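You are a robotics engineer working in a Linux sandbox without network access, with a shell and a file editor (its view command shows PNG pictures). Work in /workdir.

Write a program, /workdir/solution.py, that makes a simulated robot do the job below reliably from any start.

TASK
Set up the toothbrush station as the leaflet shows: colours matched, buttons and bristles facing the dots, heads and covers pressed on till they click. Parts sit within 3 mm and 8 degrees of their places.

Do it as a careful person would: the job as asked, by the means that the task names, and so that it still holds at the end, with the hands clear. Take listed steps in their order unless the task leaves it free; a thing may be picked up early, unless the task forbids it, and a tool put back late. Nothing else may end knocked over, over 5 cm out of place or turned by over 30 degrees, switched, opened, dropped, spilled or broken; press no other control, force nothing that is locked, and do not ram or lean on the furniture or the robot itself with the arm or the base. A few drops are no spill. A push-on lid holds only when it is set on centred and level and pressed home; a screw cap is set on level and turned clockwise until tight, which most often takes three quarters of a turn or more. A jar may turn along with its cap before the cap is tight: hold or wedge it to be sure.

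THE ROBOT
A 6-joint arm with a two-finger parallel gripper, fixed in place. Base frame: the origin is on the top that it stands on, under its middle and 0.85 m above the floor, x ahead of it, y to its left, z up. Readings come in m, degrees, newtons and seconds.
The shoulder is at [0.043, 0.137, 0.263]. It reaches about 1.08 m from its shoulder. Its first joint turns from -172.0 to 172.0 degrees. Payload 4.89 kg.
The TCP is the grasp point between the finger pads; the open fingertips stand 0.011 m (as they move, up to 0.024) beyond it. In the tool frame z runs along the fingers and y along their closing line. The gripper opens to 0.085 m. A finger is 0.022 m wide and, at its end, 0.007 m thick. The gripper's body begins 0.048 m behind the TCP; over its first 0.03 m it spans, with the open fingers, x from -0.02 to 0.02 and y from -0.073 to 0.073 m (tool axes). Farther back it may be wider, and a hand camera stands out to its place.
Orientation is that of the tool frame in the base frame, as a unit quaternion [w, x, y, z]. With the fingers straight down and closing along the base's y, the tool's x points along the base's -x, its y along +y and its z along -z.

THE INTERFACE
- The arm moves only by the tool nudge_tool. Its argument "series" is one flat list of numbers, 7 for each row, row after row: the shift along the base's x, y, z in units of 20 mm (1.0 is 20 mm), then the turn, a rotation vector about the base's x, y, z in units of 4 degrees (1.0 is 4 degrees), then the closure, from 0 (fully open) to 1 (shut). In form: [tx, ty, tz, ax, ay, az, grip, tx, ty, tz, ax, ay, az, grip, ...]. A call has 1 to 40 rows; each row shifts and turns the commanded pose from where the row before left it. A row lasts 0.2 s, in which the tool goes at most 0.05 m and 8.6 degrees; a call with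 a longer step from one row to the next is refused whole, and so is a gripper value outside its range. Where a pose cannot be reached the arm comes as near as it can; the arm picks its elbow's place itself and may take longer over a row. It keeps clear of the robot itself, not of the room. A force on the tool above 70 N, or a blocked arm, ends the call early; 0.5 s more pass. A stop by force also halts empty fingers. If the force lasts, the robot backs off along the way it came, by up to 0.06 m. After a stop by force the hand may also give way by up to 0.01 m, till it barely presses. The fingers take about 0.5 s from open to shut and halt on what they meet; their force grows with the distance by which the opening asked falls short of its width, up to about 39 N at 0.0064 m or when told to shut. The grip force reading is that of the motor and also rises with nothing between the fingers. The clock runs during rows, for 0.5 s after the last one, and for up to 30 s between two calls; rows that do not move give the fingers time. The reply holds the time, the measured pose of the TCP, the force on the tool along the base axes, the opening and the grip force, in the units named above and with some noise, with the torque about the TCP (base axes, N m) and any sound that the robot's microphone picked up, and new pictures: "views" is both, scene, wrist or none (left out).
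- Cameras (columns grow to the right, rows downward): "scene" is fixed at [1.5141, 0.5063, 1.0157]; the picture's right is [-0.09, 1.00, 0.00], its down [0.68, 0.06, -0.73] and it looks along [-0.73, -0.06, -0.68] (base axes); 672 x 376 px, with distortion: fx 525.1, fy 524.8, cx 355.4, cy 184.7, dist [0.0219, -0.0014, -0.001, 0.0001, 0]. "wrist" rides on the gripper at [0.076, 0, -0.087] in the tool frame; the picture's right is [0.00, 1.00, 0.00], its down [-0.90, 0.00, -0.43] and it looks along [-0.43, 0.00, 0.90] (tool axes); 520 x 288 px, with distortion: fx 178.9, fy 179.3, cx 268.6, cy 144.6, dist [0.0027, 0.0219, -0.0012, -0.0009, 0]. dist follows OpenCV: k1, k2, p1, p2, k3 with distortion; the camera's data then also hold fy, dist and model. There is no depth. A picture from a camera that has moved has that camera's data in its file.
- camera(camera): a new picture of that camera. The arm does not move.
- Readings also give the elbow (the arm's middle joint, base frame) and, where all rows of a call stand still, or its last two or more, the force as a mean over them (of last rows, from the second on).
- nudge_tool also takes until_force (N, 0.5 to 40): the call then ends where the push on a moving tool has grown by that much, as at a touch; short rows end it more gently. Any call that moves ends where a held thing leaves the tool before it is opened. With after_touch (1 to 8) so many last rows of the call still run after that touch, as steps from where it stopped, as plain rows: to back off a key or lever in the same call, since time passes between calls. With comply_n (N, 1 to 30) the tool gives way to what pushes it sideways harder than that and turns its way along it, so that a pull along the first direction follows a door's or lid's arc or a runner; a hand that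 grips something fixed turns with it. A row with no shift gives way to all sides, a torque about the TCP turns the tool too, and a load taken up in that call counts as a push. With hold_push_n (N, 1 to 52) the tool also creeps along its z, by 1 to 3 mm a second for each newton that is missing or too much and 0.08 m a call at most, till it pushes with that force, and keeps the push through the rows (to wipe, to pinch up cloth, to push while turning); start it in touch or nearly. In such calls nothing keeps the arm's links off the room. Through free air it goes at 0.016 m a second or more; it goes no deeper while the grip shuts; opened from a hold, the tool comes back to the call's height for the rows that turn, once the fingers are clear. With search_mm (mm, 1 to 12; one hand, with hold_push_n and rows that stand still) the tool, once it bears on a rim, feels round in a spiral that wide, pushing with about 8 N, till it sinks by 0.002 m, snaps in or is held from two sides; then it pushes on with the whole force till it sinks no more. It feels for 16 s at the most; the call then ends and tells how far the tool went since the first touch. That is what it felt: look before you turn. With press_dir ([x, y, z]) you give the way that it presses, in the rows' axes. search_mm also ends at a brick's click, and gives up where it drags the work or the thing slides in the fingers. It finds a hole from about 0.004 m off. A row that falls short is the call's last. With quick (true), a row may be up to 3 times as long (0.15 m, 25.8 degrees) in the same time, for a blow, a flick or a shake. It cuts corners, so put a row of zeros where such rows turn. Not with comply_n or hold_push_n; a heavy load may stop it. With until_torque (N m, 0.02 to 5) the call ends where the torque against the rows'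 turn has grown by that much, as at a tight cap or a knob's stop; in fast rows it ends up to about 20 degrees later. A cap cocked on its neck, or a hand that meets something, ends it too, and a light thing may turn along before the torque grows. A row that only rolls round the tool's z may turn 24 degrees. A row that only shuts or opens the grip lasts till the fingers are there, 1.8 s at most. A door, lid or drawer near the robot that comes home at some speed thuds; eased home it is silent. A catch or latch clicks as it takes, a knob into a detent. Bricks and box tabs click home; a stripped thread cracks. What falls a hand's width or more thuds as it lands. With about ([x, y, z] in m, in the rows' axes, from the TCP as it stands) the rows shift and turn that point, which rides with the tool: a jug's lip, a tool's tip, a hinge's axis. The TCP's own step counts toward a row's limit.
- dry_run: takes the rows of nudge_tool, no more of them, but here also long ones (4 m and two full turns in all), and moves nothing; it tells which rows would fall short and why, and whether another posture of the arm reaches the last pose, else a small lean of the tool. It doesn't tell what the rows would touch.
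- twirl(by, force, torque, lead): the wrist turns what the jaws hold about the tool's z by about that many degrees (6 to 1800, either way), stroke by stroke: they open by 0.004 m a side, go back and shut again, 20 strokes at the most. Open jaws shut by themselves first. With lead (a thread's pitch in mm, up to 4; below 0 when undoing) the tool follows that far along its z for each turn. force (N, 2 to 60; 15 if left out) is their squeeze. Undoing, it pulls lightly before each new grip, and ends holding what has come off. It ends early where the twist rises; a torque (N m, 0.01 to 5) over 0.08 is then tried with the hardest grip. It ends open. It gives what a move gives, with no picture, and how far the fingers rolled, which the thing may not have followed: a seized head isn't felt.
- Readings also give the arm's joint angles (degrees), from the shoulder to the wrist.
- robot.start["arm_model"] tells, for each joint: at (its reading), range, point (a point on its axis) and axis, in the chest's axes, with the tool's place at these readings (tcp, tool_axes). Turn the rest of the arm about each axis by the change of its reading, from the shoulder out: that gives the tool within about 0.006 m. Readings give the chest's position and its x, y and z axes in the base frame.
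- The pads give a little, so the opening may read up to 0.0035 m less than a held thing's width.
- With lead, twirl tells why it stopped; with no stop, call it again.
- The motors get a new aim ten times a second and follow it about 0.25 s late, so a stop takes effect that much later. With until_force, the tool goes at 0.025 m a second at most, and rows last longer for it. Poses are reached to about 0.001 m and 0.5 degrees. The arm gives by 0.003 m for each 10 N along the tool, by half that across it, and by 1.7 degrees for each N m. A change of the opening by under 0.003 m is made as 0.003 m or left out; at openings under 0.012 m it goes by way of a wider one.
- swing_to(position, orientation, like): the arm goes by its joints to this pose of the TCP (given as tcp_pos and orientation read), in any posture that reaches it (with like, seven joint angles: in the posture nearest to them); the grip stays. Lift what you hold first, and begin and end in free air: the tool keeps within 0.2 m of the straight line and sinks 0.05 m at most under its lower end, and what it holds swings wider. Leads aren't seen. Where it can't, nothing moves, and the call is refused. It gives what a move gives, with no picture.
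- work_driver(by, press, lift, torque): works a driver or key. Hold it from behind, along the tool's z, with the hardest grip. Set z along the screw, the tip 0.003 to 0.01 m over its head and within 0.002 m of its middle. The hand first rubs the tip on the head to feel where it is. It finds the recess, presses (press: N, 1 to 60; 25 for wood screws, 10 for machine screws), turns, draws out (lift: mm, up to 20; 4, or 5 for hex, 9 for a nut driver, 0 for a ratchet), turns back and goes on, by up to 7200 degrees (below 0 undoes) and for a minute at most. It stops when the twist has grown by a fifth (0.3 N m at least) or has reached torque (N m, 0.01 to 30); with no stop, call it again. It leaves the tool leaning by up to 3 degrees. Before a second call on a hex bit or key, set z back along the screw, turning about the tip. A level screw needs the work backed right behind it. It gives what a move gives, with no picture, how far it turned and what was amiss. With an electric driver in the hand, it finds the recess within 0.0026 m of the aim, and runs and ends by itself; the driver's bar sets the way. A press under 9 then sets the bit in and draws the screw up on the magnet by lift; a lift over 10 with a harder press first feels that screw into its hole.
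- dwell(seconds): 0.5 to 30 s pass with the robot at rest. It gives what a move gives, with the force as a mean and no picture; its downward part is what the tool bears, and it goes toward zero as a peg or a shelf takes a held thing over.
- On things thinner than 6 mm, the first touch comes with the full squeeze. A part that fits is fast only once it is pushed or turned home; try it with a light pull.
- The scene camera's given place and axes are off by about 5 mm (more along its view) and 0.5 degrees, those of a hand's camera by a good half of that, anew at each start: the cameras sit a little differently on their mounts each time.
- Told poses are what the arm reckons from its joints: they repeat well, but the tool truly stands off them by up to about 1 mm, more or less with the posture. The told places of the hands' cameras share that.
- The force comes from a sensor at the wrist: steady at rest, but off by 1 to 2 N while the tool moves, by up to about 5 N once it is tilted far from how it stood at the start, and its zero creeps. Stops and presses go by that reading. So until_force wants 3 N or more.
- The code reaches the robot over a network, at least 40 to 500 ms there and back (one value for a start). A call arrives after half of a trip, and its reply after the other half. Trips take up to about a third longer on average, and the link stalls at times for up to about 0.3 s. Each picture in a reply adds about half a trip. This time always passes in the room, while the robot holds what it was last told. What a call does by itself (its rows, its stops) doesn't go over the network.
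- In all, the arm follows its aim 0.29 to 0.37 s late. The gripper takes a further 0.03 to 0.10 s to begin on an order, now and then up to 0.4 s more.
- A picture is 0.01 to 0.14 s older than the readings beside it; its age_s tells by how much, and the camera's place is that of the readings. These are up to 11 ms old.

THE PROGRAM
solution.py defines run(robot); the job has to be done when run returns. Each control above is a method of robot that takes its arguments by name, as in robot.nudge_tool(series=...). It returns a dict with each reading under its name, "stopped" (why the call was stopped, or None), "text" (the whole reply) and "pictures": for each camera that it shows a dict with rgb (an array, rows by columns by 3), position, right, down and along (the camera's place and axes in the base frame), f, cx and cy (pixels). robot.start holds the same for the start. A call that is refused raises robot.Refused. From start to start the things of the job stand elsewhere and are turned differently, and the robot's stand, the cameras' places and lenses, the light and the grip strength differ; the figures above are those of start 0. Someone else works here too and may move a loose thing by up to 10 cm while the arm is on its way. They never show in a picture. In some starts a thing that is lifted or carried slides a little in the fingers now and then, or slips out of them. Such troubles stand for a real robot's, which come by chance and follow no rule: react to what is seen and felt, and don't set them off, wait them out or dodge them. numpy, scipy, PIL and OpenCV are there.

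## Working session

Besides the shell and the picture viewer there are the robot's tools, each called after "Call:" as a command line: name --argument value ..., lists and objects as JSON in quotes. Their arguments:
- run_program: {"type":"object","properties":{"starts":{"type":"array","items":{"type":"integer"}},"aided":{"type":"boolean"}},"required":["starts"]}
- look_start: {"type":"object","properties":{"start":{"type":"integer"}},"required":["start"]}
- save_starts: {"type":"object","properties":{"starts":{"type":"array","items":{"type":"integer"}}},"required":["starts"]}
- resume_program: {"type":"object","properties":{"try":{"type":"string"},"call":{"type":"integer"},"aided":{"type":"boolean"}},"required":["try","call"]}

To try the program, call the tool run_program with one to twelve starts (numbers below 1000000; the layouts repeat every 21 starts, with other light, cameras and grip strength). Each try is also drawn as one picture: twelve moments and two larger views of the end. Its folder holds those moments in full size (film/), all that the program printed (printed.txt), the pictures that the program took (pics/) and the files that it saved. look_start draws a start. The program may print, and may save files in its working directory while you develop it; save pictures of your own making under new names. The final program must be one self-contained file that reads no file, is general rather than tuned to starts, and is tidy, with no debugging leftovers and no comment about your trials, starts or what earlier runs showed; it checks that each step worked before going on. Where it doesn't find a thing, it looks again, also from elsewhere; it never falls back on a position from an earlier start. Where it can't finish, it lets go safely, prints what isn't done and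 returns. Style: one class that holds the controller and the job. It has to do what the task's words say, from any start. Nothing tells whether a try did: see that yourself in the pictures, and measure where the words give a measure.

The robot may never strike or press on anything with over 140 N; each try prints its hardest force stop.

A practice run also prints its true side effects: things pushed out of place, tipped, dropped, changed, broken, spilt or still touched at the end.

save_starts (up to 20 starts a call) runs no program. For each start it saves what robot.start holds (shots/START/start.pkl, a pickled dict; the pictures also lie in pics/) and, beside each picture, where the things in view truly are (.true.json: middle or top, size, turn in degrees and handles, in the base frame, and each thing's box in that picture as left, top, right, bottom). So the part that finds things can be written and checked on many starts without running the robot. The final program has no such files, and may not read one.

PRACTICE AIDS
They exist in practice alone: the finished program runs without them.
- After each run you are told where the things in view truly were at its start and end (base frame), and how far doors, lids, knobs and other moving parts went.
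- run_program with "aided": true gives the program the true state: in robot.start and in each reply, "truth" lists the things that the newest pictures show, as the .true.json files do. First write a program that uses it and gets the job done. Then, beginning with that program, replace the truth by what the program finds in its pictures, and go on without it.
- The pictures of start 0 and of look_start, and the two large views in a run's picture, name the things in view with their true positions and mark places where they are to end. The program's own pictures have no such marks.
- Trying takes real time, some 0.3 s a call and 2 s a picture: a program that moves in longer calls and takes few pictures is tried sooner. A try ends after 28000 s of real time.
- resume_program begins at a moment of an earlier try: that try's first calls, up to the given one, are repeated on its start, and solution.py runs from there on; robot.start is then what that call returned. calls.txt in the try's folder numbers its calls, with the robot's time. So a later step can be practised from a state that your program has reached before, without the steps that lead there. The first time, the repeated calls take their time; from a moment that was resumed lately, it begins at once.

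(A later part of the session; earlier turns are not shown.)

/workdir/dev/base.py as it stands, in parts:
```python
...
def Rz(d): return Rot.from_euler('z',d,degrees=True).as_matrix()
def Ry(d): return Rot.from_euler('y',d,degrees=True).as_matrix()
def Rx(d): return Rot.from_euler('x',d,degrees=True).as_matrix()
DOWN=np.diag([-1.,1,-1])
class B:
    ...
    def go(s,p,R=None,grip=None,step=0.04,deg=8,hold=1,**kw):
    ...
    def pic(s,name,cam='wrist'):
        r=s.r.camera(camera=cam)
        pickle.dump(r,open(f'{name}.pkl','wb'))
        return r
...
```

```bash
cd /workdir; ls runs/004_start2 runs/004_start2/pics; cut -c1-600 runs/004_start2/printed.txt | head -40; cat runs/004_start2/calls.txt | cut -c1-150
cat > dev/show.py <<'E'
import sys,pickle,cv2,numpy as np
# show.py out scale cols files...
out,sc,cols=sys.argv[1],float(sys.argv[2]),int(sys.argv[3])
ims=[]
for f in sys.argv[4:]:
    crop=None
    if '@' in f: f,c=f.split('@'); crop=[int(v) for v in c.split(',')]
    if f.endswith('.pkl'):
        d=pickle.load(open(f,'rb')); im=list(d['pictures'].values())[0]['rgb'][:,:,::-1]
    else: im=cv2.imread(f)
    if crop: im=im[crop[1]:crop[3],crop[0]:crop[2]]
    ims.append(cv2.resize(im,None,fx=sc,fy=sc,interpolation=cv2.INTER_CUBIC))
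h=max(i.shape[0] for i in ims); w=max(i.shape[1] for i in ims)
ims=[cv2.copyMakeBorder(i,0,h-i.shape[0],0,w-i.shape[1],0) for i in ims]
while len(ims)%cols: ims.append(np.zeros_like(ims[0]))
cv2.imwrite(out,np.vstack([np.hstack(ims[i:i+cols]) for i in range(0,len(ims),cols)]))
E
cd runs/004_start2; python3 ../../dev/show.py ../../tmp/a.png 1.5 2 a.pkl b.pkl c.pkl d.pkl e.pkl f.pkl
```

```text
runs/004_start2:
a.pkl
b.pkl
c.pkl
calls.txt
cs.pkl
d.pkl
e.pkl
f.pkl
film
film.png
pics
printed.txt
solution.py

runs/004_start2/pics:
000_scene.json
000_scene.png
000_wrist.json
000_wrist.png
002_wrist.json
002_wrist.png
006_wrist.json
006_wrist.png
009_wrist.json
009_wrist.png
010_scene.json
010_scene.png
013_wrist.json
013_wrist.png
015_wrist.json
015_wrist.png
018_wrist.json
018_wrist.png
/workdir/runs/004_start2 ['.link', 'solution.py', 'printed.txt', 'pics'] ['Refused', 'start']
time_s: 1.9
tcp_pos: [0.6796, -0.1198, 0.2999]
orientation: [0.0, 0.0, 1.0, 0.001]
ft_force: [-0.3, 0.3, 0.3]
ft_torque: [-0.03, -0.02, 0.01]
finger_gap: 0.0853
finger_force: 0.1
joint angles: [-23.2, 19.8, 0.0, 88.2, 107.9, 89.9, -23.2]
elbow: [0.195, -0.0501, 0.6629]
joints allow a turn about the tool's z of: [190.0, -150.0]
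chest position: [-0.0001, -0.0, 0.2631]
chest axes: [[1.0, -0.0001, 0.0], [0.0001, 1.0, 0.0], [0.0, 0.0, 1.0]]
dict_keys(['stopped', 'text', 'time_s', 'tcp_pos', 'orientation', 'ft_force', 'ft_torque', 'finger_gap', 'finger_force', 'joint angles', 'elbow', "joints allow a turn about the tool's z of", 'chest position', 'chest axes', 'truth', 'pictures'])
dict_keys(['stopped', 'text', 'taken', 'truth', 'pictures'])
taken
{'stopped': None, 'text': 'would fall short: row 1 (row 1: joint 3 at its end (1 is at the shoulder); short by 0.169 m and 0.0 degrees; no clear posture reaches the last pose from here)', 'would fall short': 'row 1 (row 1: joint 3 at its end (1 is at the shoulder); short by 0.169 m and 0.0 degrees; no clear posture reaches the last pose from here)', 'truth': [{'name': 'toothbrush dock', 'centre': [0.691, -0.073, 0.024], 'size': [0.2, 0.125, 0.047], 'yaw': -161.0, 'tilt': 0, 'foot_top_z': [0.0, 0.047]}, {'name': 'bamboo deck plate', 'centre': [0.942, -0.064, 0.021], 'size': [0.2, 0.125, 0.006],
time_s: 23.6
tcp_pos: [0.9005, -0.039, 0.2194]
orientation: [-0.003, 0.001, 1.0, 0.003]
ft_force: [0.0, -0.4, 0.8]
ft_torque: [0.06, 0.0, 0.0]
finger_gap: 0.0853
finger_force: 0.0
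joint angles: [-11.9, 53.9, 0.0, 43.7, 97.2, 89.7, -11.8]
elbow: [0.3971, -0.064, 0.514]
joints allow a turn about the tool's z of: [180.0, -160.0]
chest position: [-0.0001, -0.0, 0.2631]
chest axes: [[1.0, 0.0, 0.0], [0.0, 1.0, 0.0], [0.0, 0.0, 1.0]]
1 1.9 s nudge_tool
2 2.0 s camera
3 2.0 s dry_run
4 5.4 s nudge_tool
5 5.4 s camera
6 11.0 s nudge_tool
7 11.0 s camera
8 11.1 s camera
9 16.6 s nudge_tool
10 16.7 s camera
11 20.0 s nudge_tool
12 20.1 s camera
13 23.6 s nudge_tool
14 23.7 s camera
```

View /workdir/tmp/a.png

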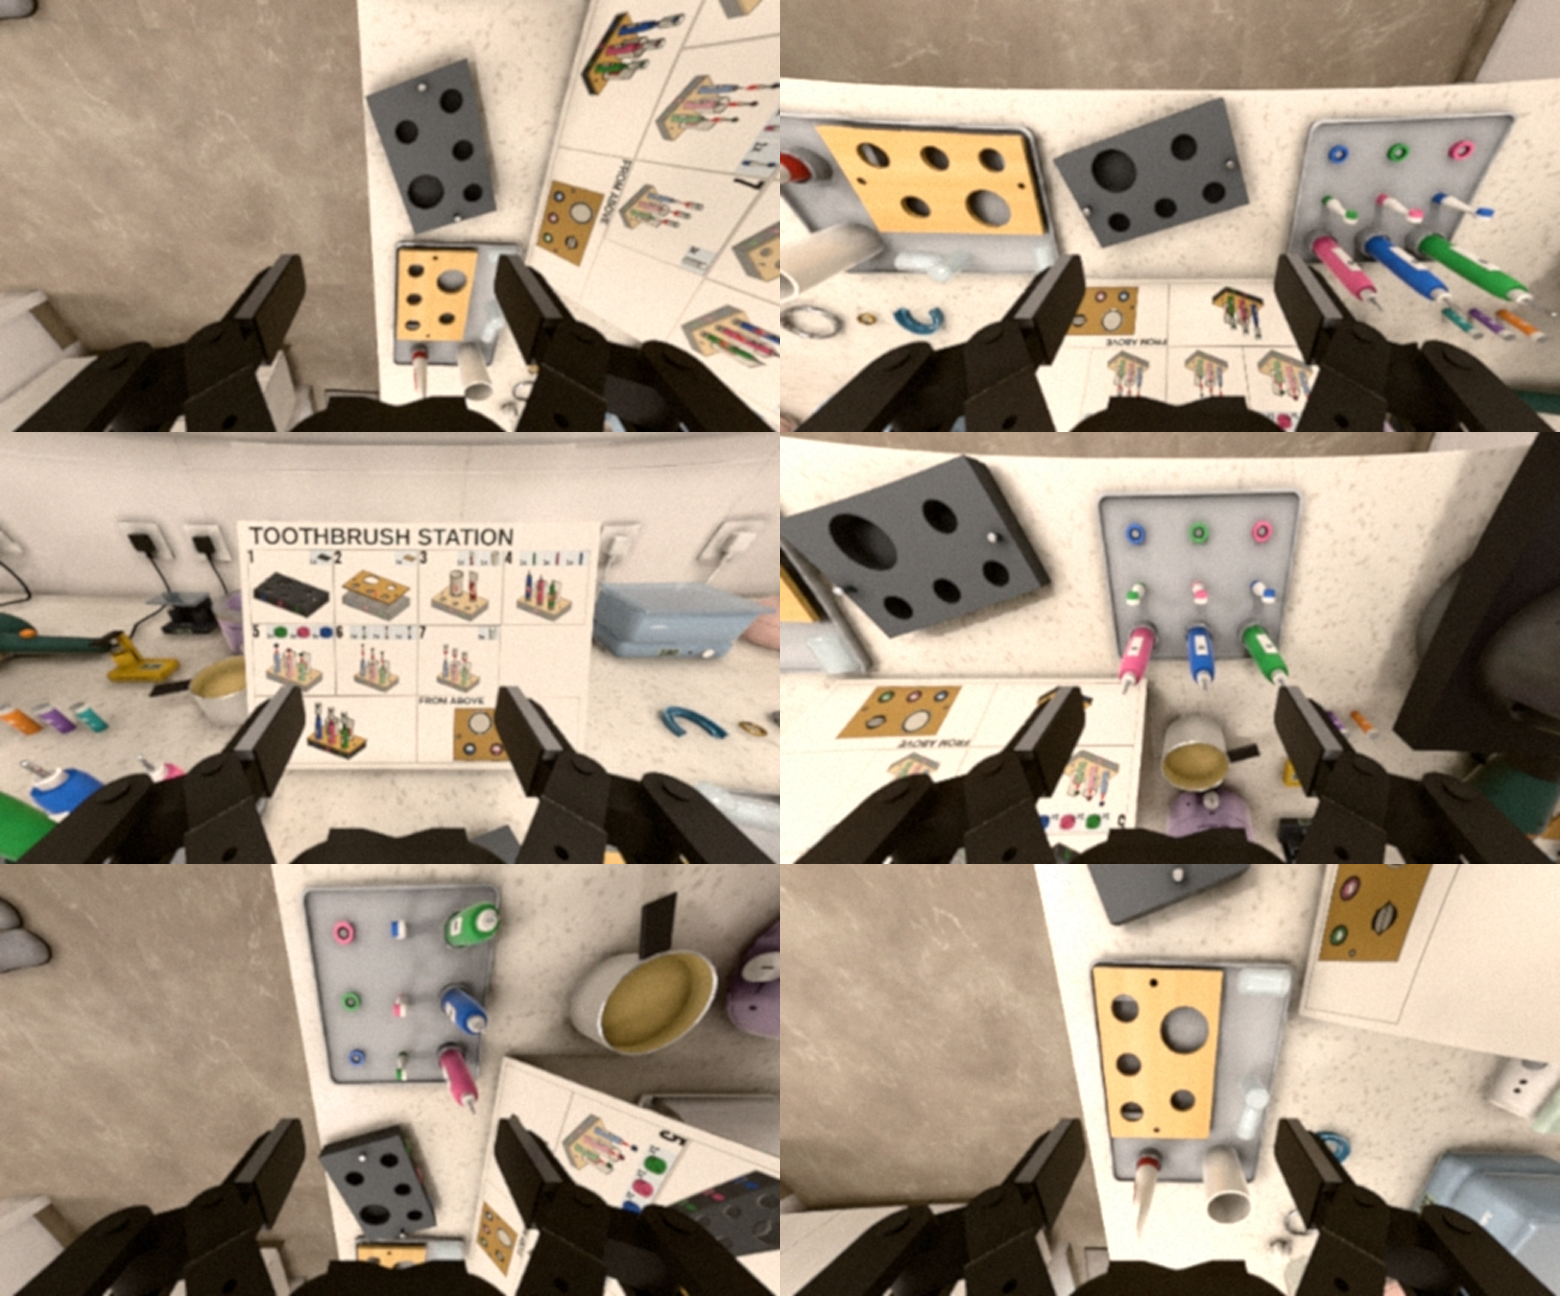

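View /workdir/runs/004_start2/film.png

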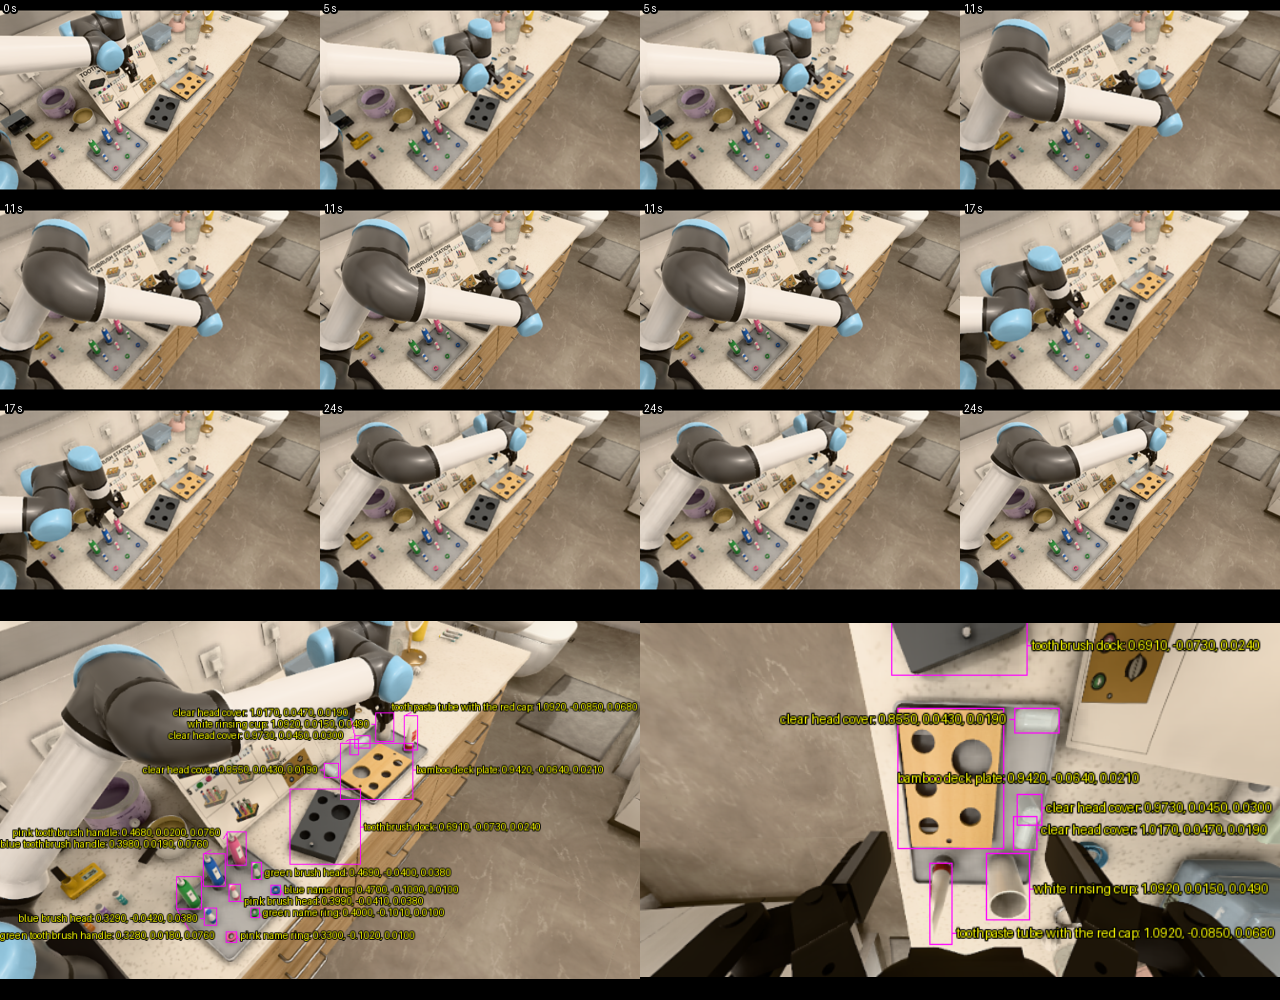

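```bash
cd /workdir; cat > dev/cam.py <<'E'
import numpy as np, pickle, cv2, json
class Cam:
    def __init__(s,p):
        if isinstance(p,str):
            if p.endswith('.pkl'): p=list(pickle.load(open(p,'rb'))['pictures'].values())[0]
            else:
                d=json.load(open(p.replace('.png','.json'))); d['rgb']=cv2.imread(p)[:,:,::-1].copy(); p=d
        s.rgb=p['rgb']; s.o=np.array(p['position'],float)
        s.R=np.array([p['right'],p['down'],p['along']],float).T
        s.K=np.array([[p['f'],0,p['cx']],[0,p.get('fy',p['f']),p['cy']],[0,0,1.]]); s.d=np.array(p.get('dist',[0]*5),float)
    def proj(s,P):
        P=np.array(P,float); c=(P-s.o)@s.R; x=c[...,0]/c[...,2]; y=c[...,1]/c[...,2]
        k1,k2,p1,p2,k3=s.d; r=x*x+y*y; g=1+k1*r+k2*r*r+k3*r**3
        return np.stack([s.K[0,0]*(x*g+2*p1*x*y+p2*(r+2*x*x))+s.K[0,2], s.K[1,1]*(y*g+p1*(r+2*y*y)+2*p2*x*y)+s.K[1,2]],-1)
    def ray(s,uv):
        uv=np.array(uv,float); n=cv2.undistortPointsIter(uv.reshape(-1,1,2),s.K,s.d,None,None,(3,30,1e-9)).reshape(-1,2)
        v=np.c_[n,np.ones(len(n))]@s.R.T
        return (v/np.linalg.norm(v,axis=1)[:,None]).reshape(uv.shape[:-1]+(3,))
    def on(s,uv,z):
        v=s.ray(uv); return s.o+v*((z-s.o[2])/v[...,2])[...,None]
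    def plane(s,o,ex,ey,xr,yr,res):
        X,Y=np.meshgrid(np.arange(xr[0],xr[1],res),np.arange(yr[1],yr[0],-res))
        uv=s.proj(np.array(o)+X[...,None]*ex+Y[...,None]*ey).astype(np.float32)
        return cv2.remap(s.rgb,uv[...,0],uv[...,1],cv2.INTER_CUBIC)
def tri(obs):
    A=np.zeros((3,3));b=np.zeros(3)
    for c,uv in obs:
        v=c.ray(uv);M=np.eye(3)-np.outer(v,v);A+=M;b+=M@c.o
    return np.linalg.solve(A,b)
E
cd runs/004_start2; python3 - <<'E'
import sys; sys.path.insert(0,'/workdir/dev')
from cam import *
c=Cam('c.pkl'); e=Cam('e.pkl'); f=Cam('f.pkl'); d=Cam('d.pkl'); s=Cam('pics/000_scene.png')
print(e.on([506/1.5,(1057-864)/1.5],0), f.on([(1300-780)/1.5,(1016-864)/1.5],0), d.on([(1146-780)/1.5,(682-432)/1.5],0))
for uv in ([237/1.5,(521-432)/1.5],[601/1.5,(521-432)/1.5],[400/1.5,(768-432)/1.5]):
    v=c.ray(uv); print(c.o,v,[np.round(c.o+v*(x-c.o[0])/v[0],3) for x in (0.48,0.88)], c.on(uv,0))
E
```

```text
[0.46980487 0.09706771 0.        ] [0.88839419 0.09592061 0.        ] [0.47467526 0.09745765 0.        ]
[ 0.661  -0.0995  0.3302] [-0.48551026  0.86115855 -0.15061786] [array([0.48 , 0.222, 0.274]), array([ 0.88 , -0.488,  0.398])] [-0.40338566  1.78842059  0.        ]
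[ 0.661  -0.0995  0.3302] [ 0.54916158  0.82374597 -0.1409402 ] [array([ 0.48 , -0.371,  0.377]), array([0.88 , 0.229, 0.274])] [1.94759643 1.83040306 0.        ]
[ 0.661  -0.0995  0.3302] [-0.00802577  0.51752106 -0.85563283] [array([  0.48 ,  11.572, -18.966]), array([  0.88 , -14.221,  23.678])] [0.65790275 0.10021821 0.        ]
```

```bash
cd /workdir; cat > solution.py <<'E'
import sys,os,time
sys.path.insert(0,'/workdir/dev')
from base import *
def run(robot):
    b=B(robot)
    b.go([0.68,-0.12,0.30],DOWN)
    o=np.array([0.47,0.097,0]); up=np.array([0,0.44,0.898]); n=np.array([0,-0.898,0.44])
    R=Rx(45)@Rz(90)@DOWN
    b.go([0.68,-0.05,0.30],R)
    k=0
    for v in (0.29,0.22,0.14):
        for u in ((0.07,0.16,0.26,0.35) if k%8==0 else (0.35,0.26,0.16,0.07)):
            if v<0.15 and u in(0.16,0.35): k+=1; continue
            b.go(o+[u,0,0]+up*v+n*0.04,R,hold=2); b.pic(f'l{k}'); k+=1
    b.go([0.6,-0.05,0.30],R)
    b.go([0.4,-0.2,0.22],Rx(45)@Rz(90)@DOWN)
    b.go([0.4,-0.03,0.185],Rx(45)@Rz(90)@DOWN,hold=2); b.pic('h0')
    b.go([0.4,-0.06,0.12],Rx(45)@Rz(90)@DOWN,hold=2); b.pic('h1')
    b.go([0.4,-0.06,0.10],Rx(20)@Rz(90)@DOWN,hold=2); b.pic('h2')
    b.go([0.4,-0.10,0.05],Rx(0)@Rz(90)@DOWN,hold=2); b.pic('h3')
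    b.go([0.4,-0.10,0.25],Rx(0)@Rz(90)@DOWN,hold=2)
    b.go([0.69,-0.03,0.25],Rz(90)@DOWN,hold=2)
    b.go([0.69,-0.04,0.12],Rz(90)@DOWN,hold=2); b.pic('d0')
    b.go([0.72,-0.07,0.12],DOWN,hold=2); b.pic('d1')
    b.go([0.89,0.02,0.075],DOWN,hold=2); b.pic('c0')
    b.go([0.94,-0.06,0.075],DOWN,hold=2); b.pic('c1')
    b.go([0.94,-0.06,0.16],Ry(-40)@DOWN,hold=2)
    b.go([1.04,-0.02,0.15],Ry(-40)@DOWN,hold=2); b.pic('c2');print(b.last['text'])
    b.go([1.03,0.04,0.09],Ry(-40)@DOWN,hold=2); b.pic('c3');print(b.last['text']); b.pic('s3','scene')
E
```

```text
(no output)
```

Call:
run_program --starts '[2]'

```text
start 2: the program ran to its end; ended at 57 s after 48 calls; force stops 0; side effects: none; picture: runs/005_start2/film.png
truly, at the start (base frame, m): toothbrush dock middle [0.691, -0.073, 0.024], turned -161.0 degrees; bamboo deck plate middle [0.942, -0.064, 0.021], turned -2.0 degrees; blue toothbrush handle middle [0.398, 0.019, 0.076], turned 1.0 degrees; blue name ring middle [0.47, -0.1, 0.01], turned 1.0 degrees; pink toothbrush handle middle [0.468, 0.02, 0.076], turned 1.0 degrees; pink name ring middle [0.33, -0.102, 0.01], turned 1.0 degrees; green toothbrush handle middle [0.328, 0.018, 0.076], turned 1.0 degrees; green name ring middle [0.4, -0.101, 0.01], turned 1.0 degrees; white rinsing cup middle [1.092, 0.015, 0.049], turned -2.0 degrees; toothpaste tube with the red cap middle [1.092, -0.085, 0.068], turned -2.0 degrees; blue brush head middle [0.329, -0.042, 0.038], turned 1.0 degrees; clear head cover middle [0.855, 0.043, 0.019], turned -91.0 degrees; pink brush head middle [0.399, -0.041, 0.038], turned 1.0 degrees; clear head cover middle [1.017, 0.047, 0.019], turned 171.0 degrees; green brush head middle [0.469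, -0.04, 0.038], turned 1.0 degrees; clear head cover middle [0.973, 0.045, 0.03], turned -2.0 degrees
truly, at the end (base frame, m): toothbrush dock middle [0.691, -0.073, 0.024], turned -161.0 degrees; bamboo deck plate middle [0.942, -0.064, 0.021], turned -2.0 degrees; blue toothbrush handle middle [0.398, 0.019, 0.076], turned 1.0 degrees; blue name ring middle [0.47, -0.1, 0.01], turned 1.0 degrees; pink toothbrush handle middle [0.468, 0.02, 0.076], turned 1.0 degrees; pink name ring middle [0.33, -0.102, 0.01], turned 1.0 degrees; green toothbrush handle middle [0.328, 0.018, 0.076], turned 1.0 degrees; green name ring middle [0.4, -0.101, 0.01], turned 1.0 degrees; white rinsing cup middle [1.092, 0.015, 0.049], turned -2.0 degrees; toothpaste tube with the red cap middle [1.092, -0.085, 0.068], turned -2.0 degrees; blue brush head middle [0.329, -0.042, 0.038], turned 1.0 degrees; clear head cover middle [0.855, 0.043, 0.019], turned -91.0 degrees; pink brush head middle [0.399, -0.041, 0.038], turned 1.0 degrees; clear head cover middle [1.017, 0.047, 0.019], turned 171.0 degrees; green brush head middle [0.469, -0.04, 0.038], turned 1.0 degrees; clear head cover middle [0.973, 0.045, 0.03], turned -2.0 degrees
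time_s: 55.1
tcp_pos: [1.0397, -0.0206, 0.1492]
orientation: [0.344, 0.001, 0.939, 0.0]
ft_force: [1.5, 0.4, 0.4]
mean force: [2.6, 0.34, 0.41]
ft_torque: [-0.1, 0.1, -0.04]
finger_gap: 0.0853
finger_force: 0.0
joint angles: [-10.8, 64.8, 0.0, 51.5, 156.0, 83.1, -8.1]
elbow: [0.439, -0.0648, 0.444]
joints allow a turn about the tool's z of: [180.0, -160.0]
chest position: [-0.0001, -0.0, 0.2631]
chest axes: [[1.0, 0.0, 0.0], [0.0, 1.0, 0.0], [0.0, 0.0, 1.0]]
time_s: 56.9
tcp_pos: [1.0303, 0.0406, 0.0903]
orientation: [0.344, 0.001, 0.939, 0.0]
ft_force: [2.3, 0.1, 0.7]
mean force: [2.14, 0.3, 0.45]
ft_torque: [-0.06, 0.21, 0.01]
finger_gap: 0.0853
finger_force: 0.0
joint angles: [-6.6, 68.4, 0.0, 53.7, 162.1, 85.8, -4.9]
elbow: [0.453, -0.0389, 0.4189]
joints allow a turn about the tool's z of: [180.0, -170.0]
chest position: [-0.0001, -0.0, 0.2631]
chest axes: [[1.0, 0.0, 0.0], [0.0, 1.0, 0.0], [0.0, 0.0, 1.0]]
```

```bash
cd /workdir/runs/005_start2; python3 - <<'E'
import sys,glob; sys.path.insert(0,'/workdir/dev')
from cam import *
o=np.array([0.47,0.097,0]); up=np.array([0,0.44,0.898]); ex=np.array([1.,0,0])
fs=sorted(glob.glob('l*.pkl'),key=lambda f:int(f[1:-4]))
res=0.0003
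X,Y=np.meshgrid(np.arange(0,0.42,res),np.arange(0.3,0,-res)); P=o+X[...,None]*ex+Y[...,None]*up
best=np.full(X.shape,1e9); out=np.zeros(X.shape+(3,),np.uint8)
for f in fs:
    c=Cam(f); uv=c.proj(P).astype(np.float32); im=cv2.remap(c.rgb,uv[...,0],uv[...,1],cv2.INTER_CUBIC)
    ok=(uv[...,0]>5)&(uv[...,0]<515)&(uv[...,1]>2)&((uv[...,1]<165)|((uv[...,1]<250)&(abs(uv[...,0]-268)<60)))
    d=np.where(ok,np.linalg.norm(P-c.o,axis=-1),1e9); m=d<best; out[m]=im[m]; best[m]=d[m]
cv2.imwrite('/workdir/tmp/a.png',out[:,:,::-1])
E
python3 ../../dev/show.py ../../tmp/b.png 2 2 h0.pkl@100,0,440,288 h1.pkl@100,0,440,288 h2.pkl@100,0,440,288 h3.pkl@100,0,440,288
```

```text
(no output)
```

View /workdir/tmp/a.png

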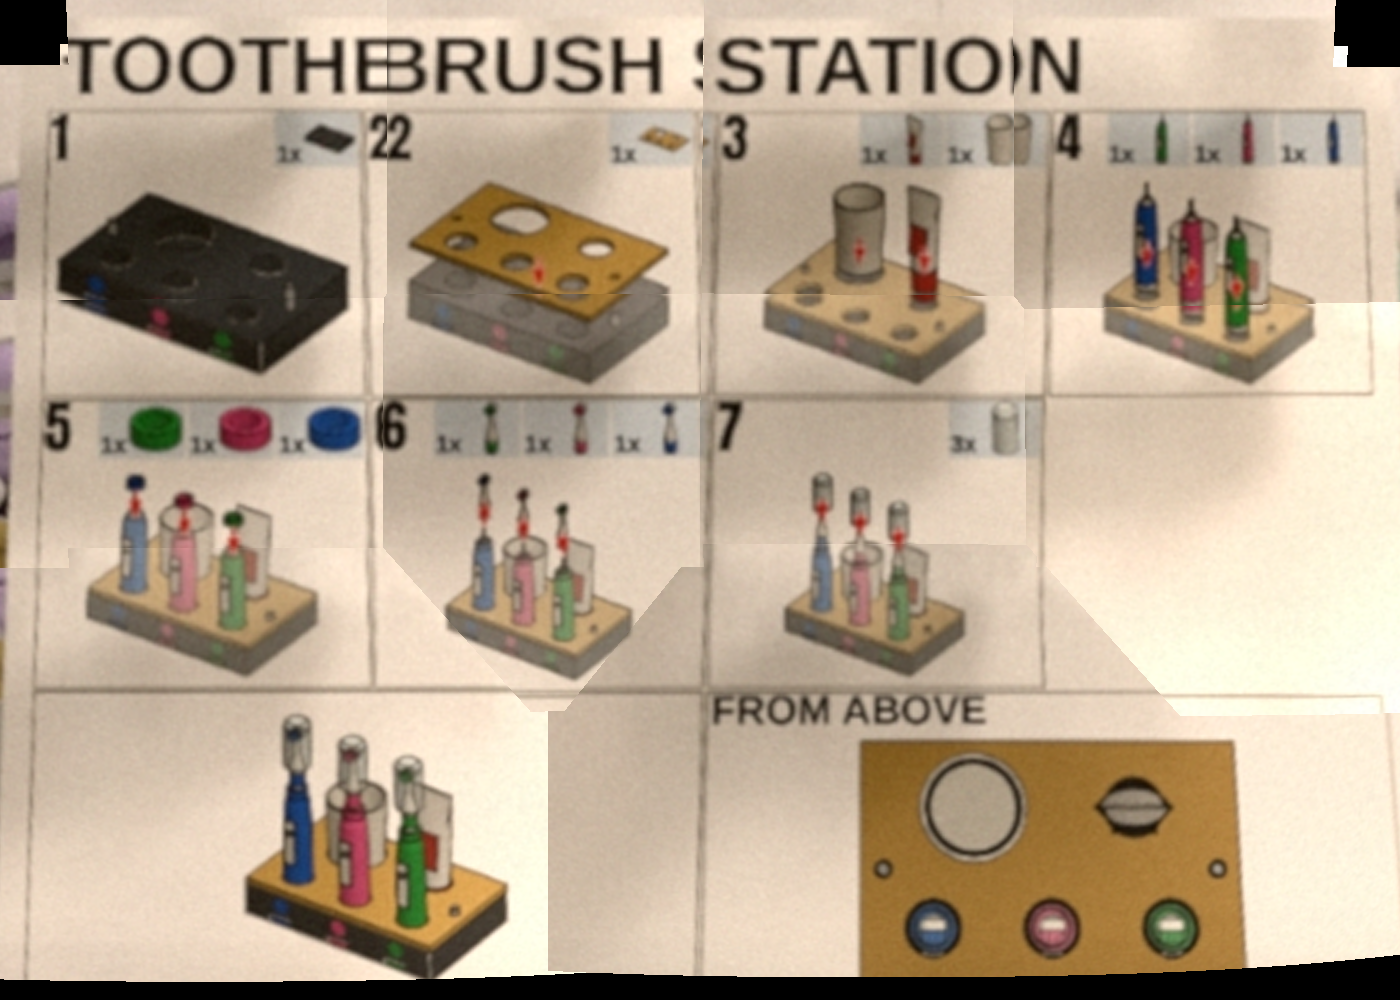

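View /workdir/tmp/b.png

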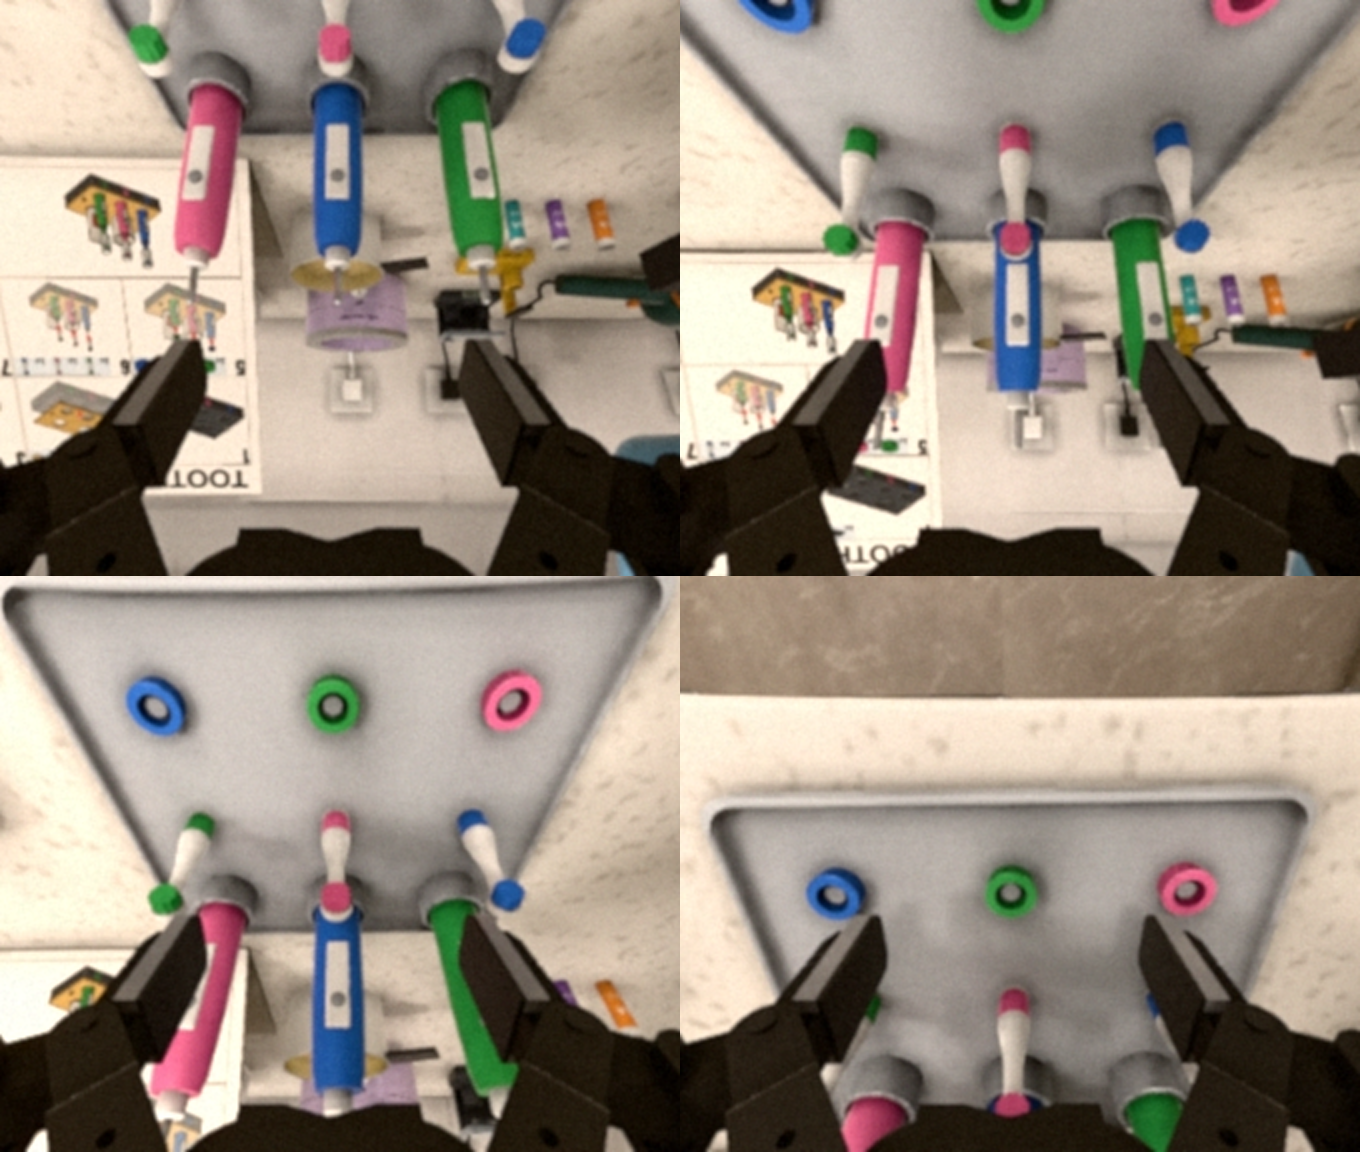

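```bash
cd /workdir/runs/005_start2; python3 ../../dev/show.py ../../tmp/b.png 2 2 d0.pkl@100,0,440,240 d1.pkl@100,0,440,240 c0.pkl@100,0,440,240 c1.pkl@100,0,440,240 c2.pkl@100,0,440,240 c3.pkl@100,0,440,240
```

```text
(no output)
```

View /workdir/tmp/b.png

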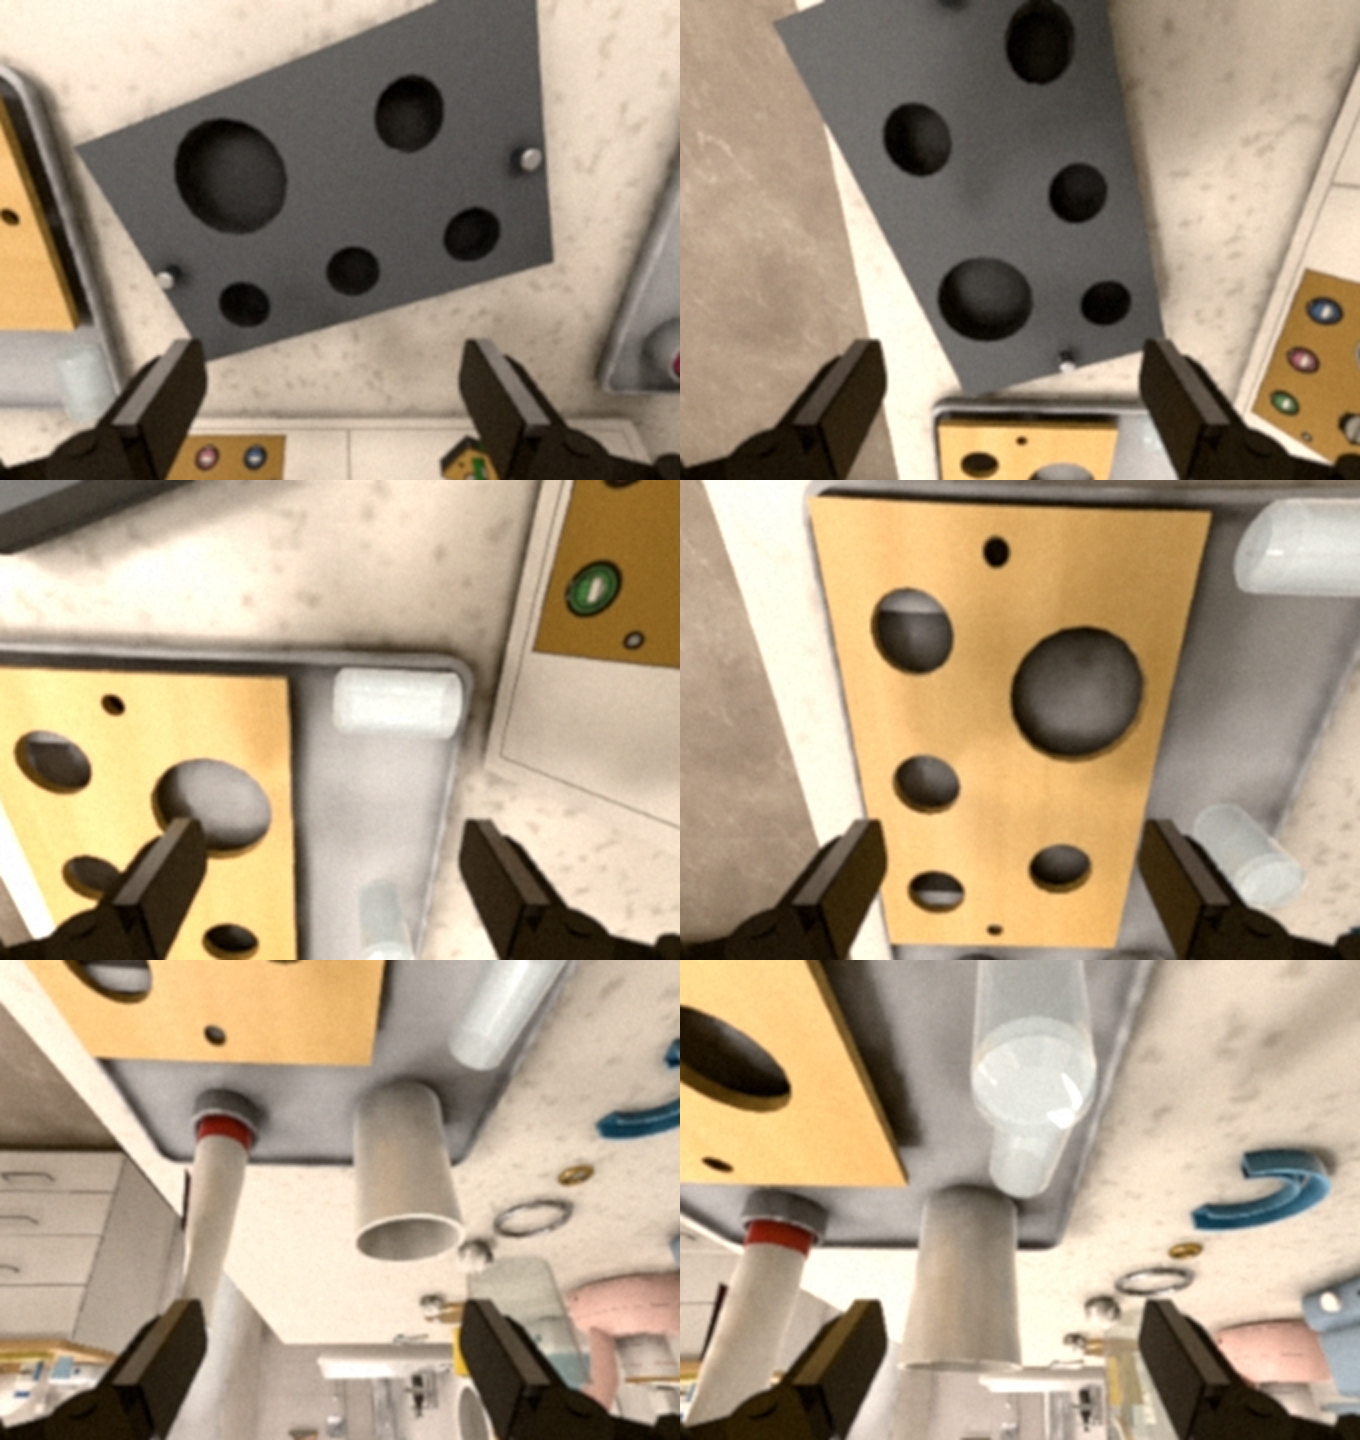

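```bash
cd /workdir/runs/005_start2; cat > /workdir/tmp/geo.py <<'E'
import sys,glob; sys.path.insert(0,'/workdir/dev')
from cam import *
from base import *
from scipy.optimize import least_squares
from scipy.ndimage import map_coordinates, gaussian_filter
def outline(g):
    # g: W,H, hx,hy,hr, cx,cy,cr, tx,ty,tr
    W,H,hx,hy,hr,cx,cy,cr,tx,ty,tr=g[:11]
    P=[];N=[]
    for (x,y,r) in ((-hx,hy,hr),(0,hy,hr),(hx,hy,hr),(cx,cy,cr),(tx,ty,tr))+(((-g[11],g[12],g[13]),(g[11],g[12],g[13])) if len(g)>11 else ()):
        a=np.linspace(0,2*np.pi,32 if r>.01 else 12,endpoint=False); n=np.c_[np.cos(a),np.sin(a)]
        P.append([x,y]+r*n); N.append(-n)
    t=np.linspace(-.95,.95,30)
    for s in (-1,1):
        P.append(np.c_[t*W/2,0*t+s*H/2]);N.append(np.c_[0*t,0*t+s]);P.append(np.c_[0*t+s*W/2,t*H/2]);N.append(np.c_[0*t+s,0*t])
    P=np.vstack(P);N=np.vstack(N); return np.c_[P,0*P[:,0]],np.c_[N,0*P[:,0]]
Ct=np.array([[0,1,0],[-0.903,0,-0.4298],[-0.4298,0,0.903]]).T
names=['d0.pkl','d1.pkl','c0.pkl','c1.pkl','c2.pkl']+['../004_start2/%s.pkl'%k for k in 'abdef']
cams=[Cam(n) for n in names]; base=[(c.o.copy(),c.R.copy()) for c in cams]
def setcal(h):
    for c,(o,R) in zip(cams,base): c.o=o+R@h[:3]; c.R=R@Rot.from_rotvec(h[3:6]).as_matrix()
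x=np.r_[np.zeros(6), .691,-.073,.035,-161, .942,-.064,.024,-2, .2,.125,.062,-.033,.015,-.042,.03,.027,.045,.03,.016, .2,.125,.062,-.033,.016,-.042,.03,.028,.045,.03,.017,.088,0,.004]
def world(x):
    out=[]
    for p,g in ((x[6:10],x[14:25]),(x[10:14],x[25:])):
        P,N=outline(g); R=Rz(p[3]); out.append((P@R.T+p[:3],N@R.T))
    return out
for it,rng in enumerate((8,6,4,3,3,2)):
    setcal(x[:6]); obs=[]
    for ci,c in enumerate(cams):
        f=c.rgb.astype(float)
        for k,(P,N) in enumerate(world(x)):
            im=gaussian_filter(f.mean(2) if k==0 else f[...,0]-f[...,2],.7)
            uv=c.proj(P); tg=c.proj(P+np.cross(N,[0,0,1])*1e-4)-uv; n=np.c_[tg[:,1],-tg[:,0]]; n/=np.linalg.norm(n,axis=1)[:,None]
            n*=np.sign(((c.proj(P+N*1e-4)-uv)*n).sum(1))[:,None]
            s=np.arange(-rng-1,rng+1.01,.25); q=uv[:,None]+s[:,None]*n[:,None]
            pr=map_coordinates(im,[q[...,1],q[...,0]],order=3,mode='nearest'); g=np.abs(np.gradient(pr,axis=1)); j=g.argmax(1)
            ok=(j>1)&(j<len(s)-2)&(uv[:,0]>8)&(uv[:,0]<512)&(uv[:,1]>8)&((uv[:,1]<165)|((uv[:,1]<230)&(abs(uv[:,0]-268)<55)))&(((P-c.o)@c.R[:,2])>.05)&(g.max(1)>1)&(np.linalg.norm(P-c.o,axis=1)<.42)
            ok&=((P-c.o)*N).sum(1)>0
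            obs.append((ci,k,ok,(uv+s[j][:,None]*n)[ok],n[ok]))
    def res(x):
        setcal(x[:6]); W=world(x)
        return np.concatenate([((cams[ci].proj(W[k][0][ok])-e)*n).sum(1) for ci,k,ok,e,n in obs]+[x[:3]/.003,x[3:6]/.006])
    r=least_squares(res,x,loss='cauchy',f_scale=.5,x_scale='jac'); x=r.x; print(len(r.fun),np.median(abs(r.fun)))
np.set_printoptions(precision=4,suppress=True,linewidth=150); print(x[:6],x[6:10],x[10:14],x[14:25],x[25:],sep='\n'); np.save('/workdir/tmp/cal2.npy',x[:6])
E
python3 /workdir/tmp/geo.py
```

```text
Traceback (most recent call last):
  File "/workdir/tmp/geo.py", line 44, in <module>
    r=least_squares(res,x,loss='cauchy',f_scale=.5,x_scale='jac'); x=r.x; print(len(r.fun),np.median(abs(r.fun)))
  File "/workdir/tmp/geo.py", line 43, in res
    return np.concatenate([((cams[ci].proj(W[k][0][ok])-e)*n).sum(1) for ci,k,ok,e,n in obs]+[x[:3]/.003,x[3:6]/.006])
                                           ~~~~~~~^^^^
IndexError: boolean index did not match indexed array along axis 0; size of axis is 344 but size of corresponding boolean axis is 304
```

```bash
cd /workdir/runs/005_start2; python3 - <<'E'
import sys,glob; sys.path.insert(0,'/workdir/dev')
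from cam import *
from base import *
o=[]
for f,p,y in (('d0.pkl',[.691,-.073,.035],-161),('d1.pkl',[.691,-.073,.035],-161),('c1.pkl',[.942,-.064,.024],-2),('../004_start2/f.pkl',[.942,-.064,.024],-2)):
    R=Rz(y); im=Cam(f).plane(p,R[:,0],R[:,1],(-.12,.12),(-.08,.08),.0004)[:400,:600,::-1].copy()
    for x in range(-10,11,2): cv2.line(im,(300+x*25,0),(300+x*25,400),(0,255,0) if x else (0,0,255),1)
    for x in range(-6,7,2): cv2.line(im,(0,200+x*25),(600,200+x*25),(0,255,0) if x else (0,0,255),1)
    o.append(im)
cv2.imwrite('/workdir/tmp/a.png',np.vstack([np.hstack(o[:2]),np.hstack(o[2:])]))
E
```

```text
(no output)
```

View /workdir/tmp/a.png

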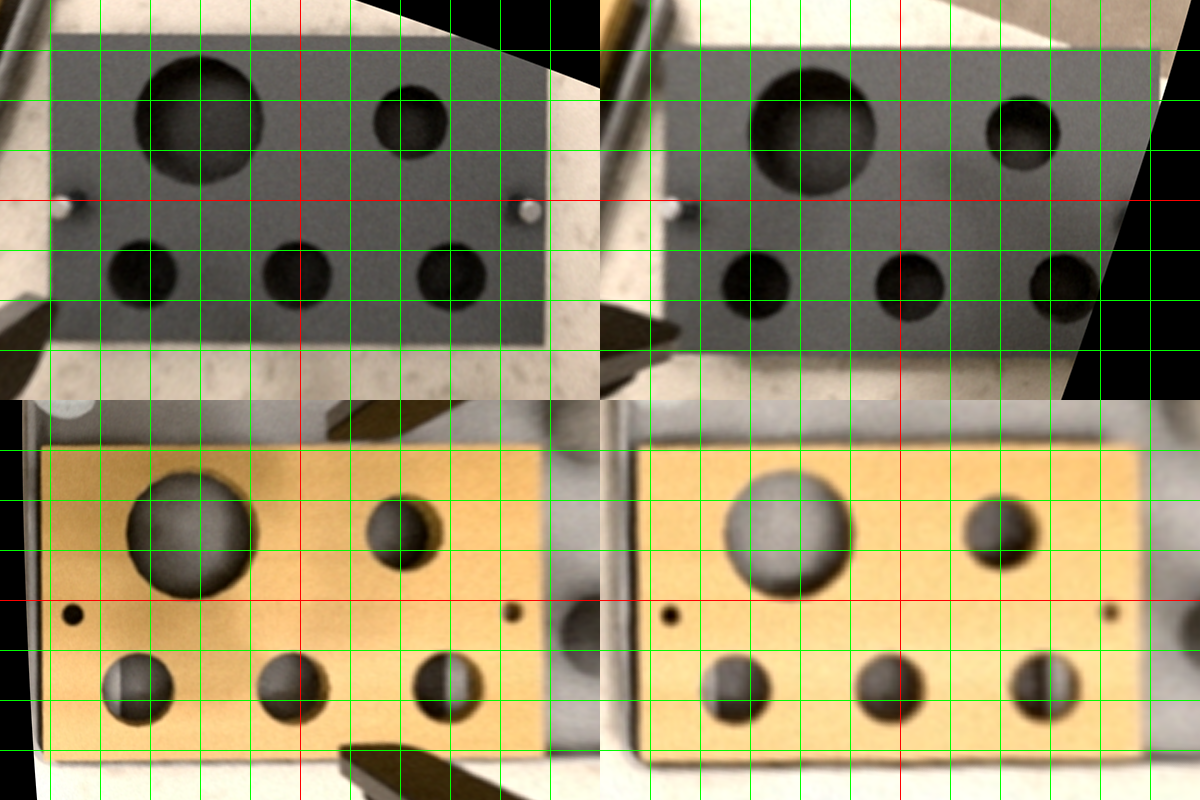

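```bash
cd /workdir/runs/005_start2; sed -i 's/32 if r>.01 else 12/32 if len(P)<5 else 12/; s/.2,.125,.062,-.033,.015,-.042,.03,.027,.045,.03,.016, .2,.125,.062,-.033,.016,-.042,.03,.028,.045,.03,.017,.088,0,.004/.2,.125,.062,-.034,.014,-.04,.028,.026,.045,.028,.015, .2,.125,.062,-.034,.0145,-.04,.028,.0265,.045,.028,.0155,.088,-.004,.004/; s/(8,6,4,3,3,2)/(8,6,4,3,3,2,2,2)/' /workdir/tmp/geo.py; python3 /workdir/tmp/geo.py
```

```text
1299 1.9999809706295495
1243 0.18236494183564744
1260 0.15174391977154536
1260 0.2051340587691023
1274 0.21669889116716992
1279 0.2297683750557378
1282 0.2339293524646146
1281 0.23315948744959009
[ 0.0011  0.0035  0.0018 -0.0038  0.0033  0.0016]
[   0.6915   -0.072     0.0347 -161.4622]
[ 0.9433 -0.0628  0.0239 -1.6739]
[ 0.199   0.1242  0.0617 -0.0342  0.0135 -0.0396  0.0275  0.0254  0.0447  0.0274  0.0147]
[ 0.2009  0.126   0.0625 -0.0346  0.0139 -0.0405  0.0276  0.0259  0.0447  0.0274  0.0146  0.0921 -0.0054 -0.0001]
```

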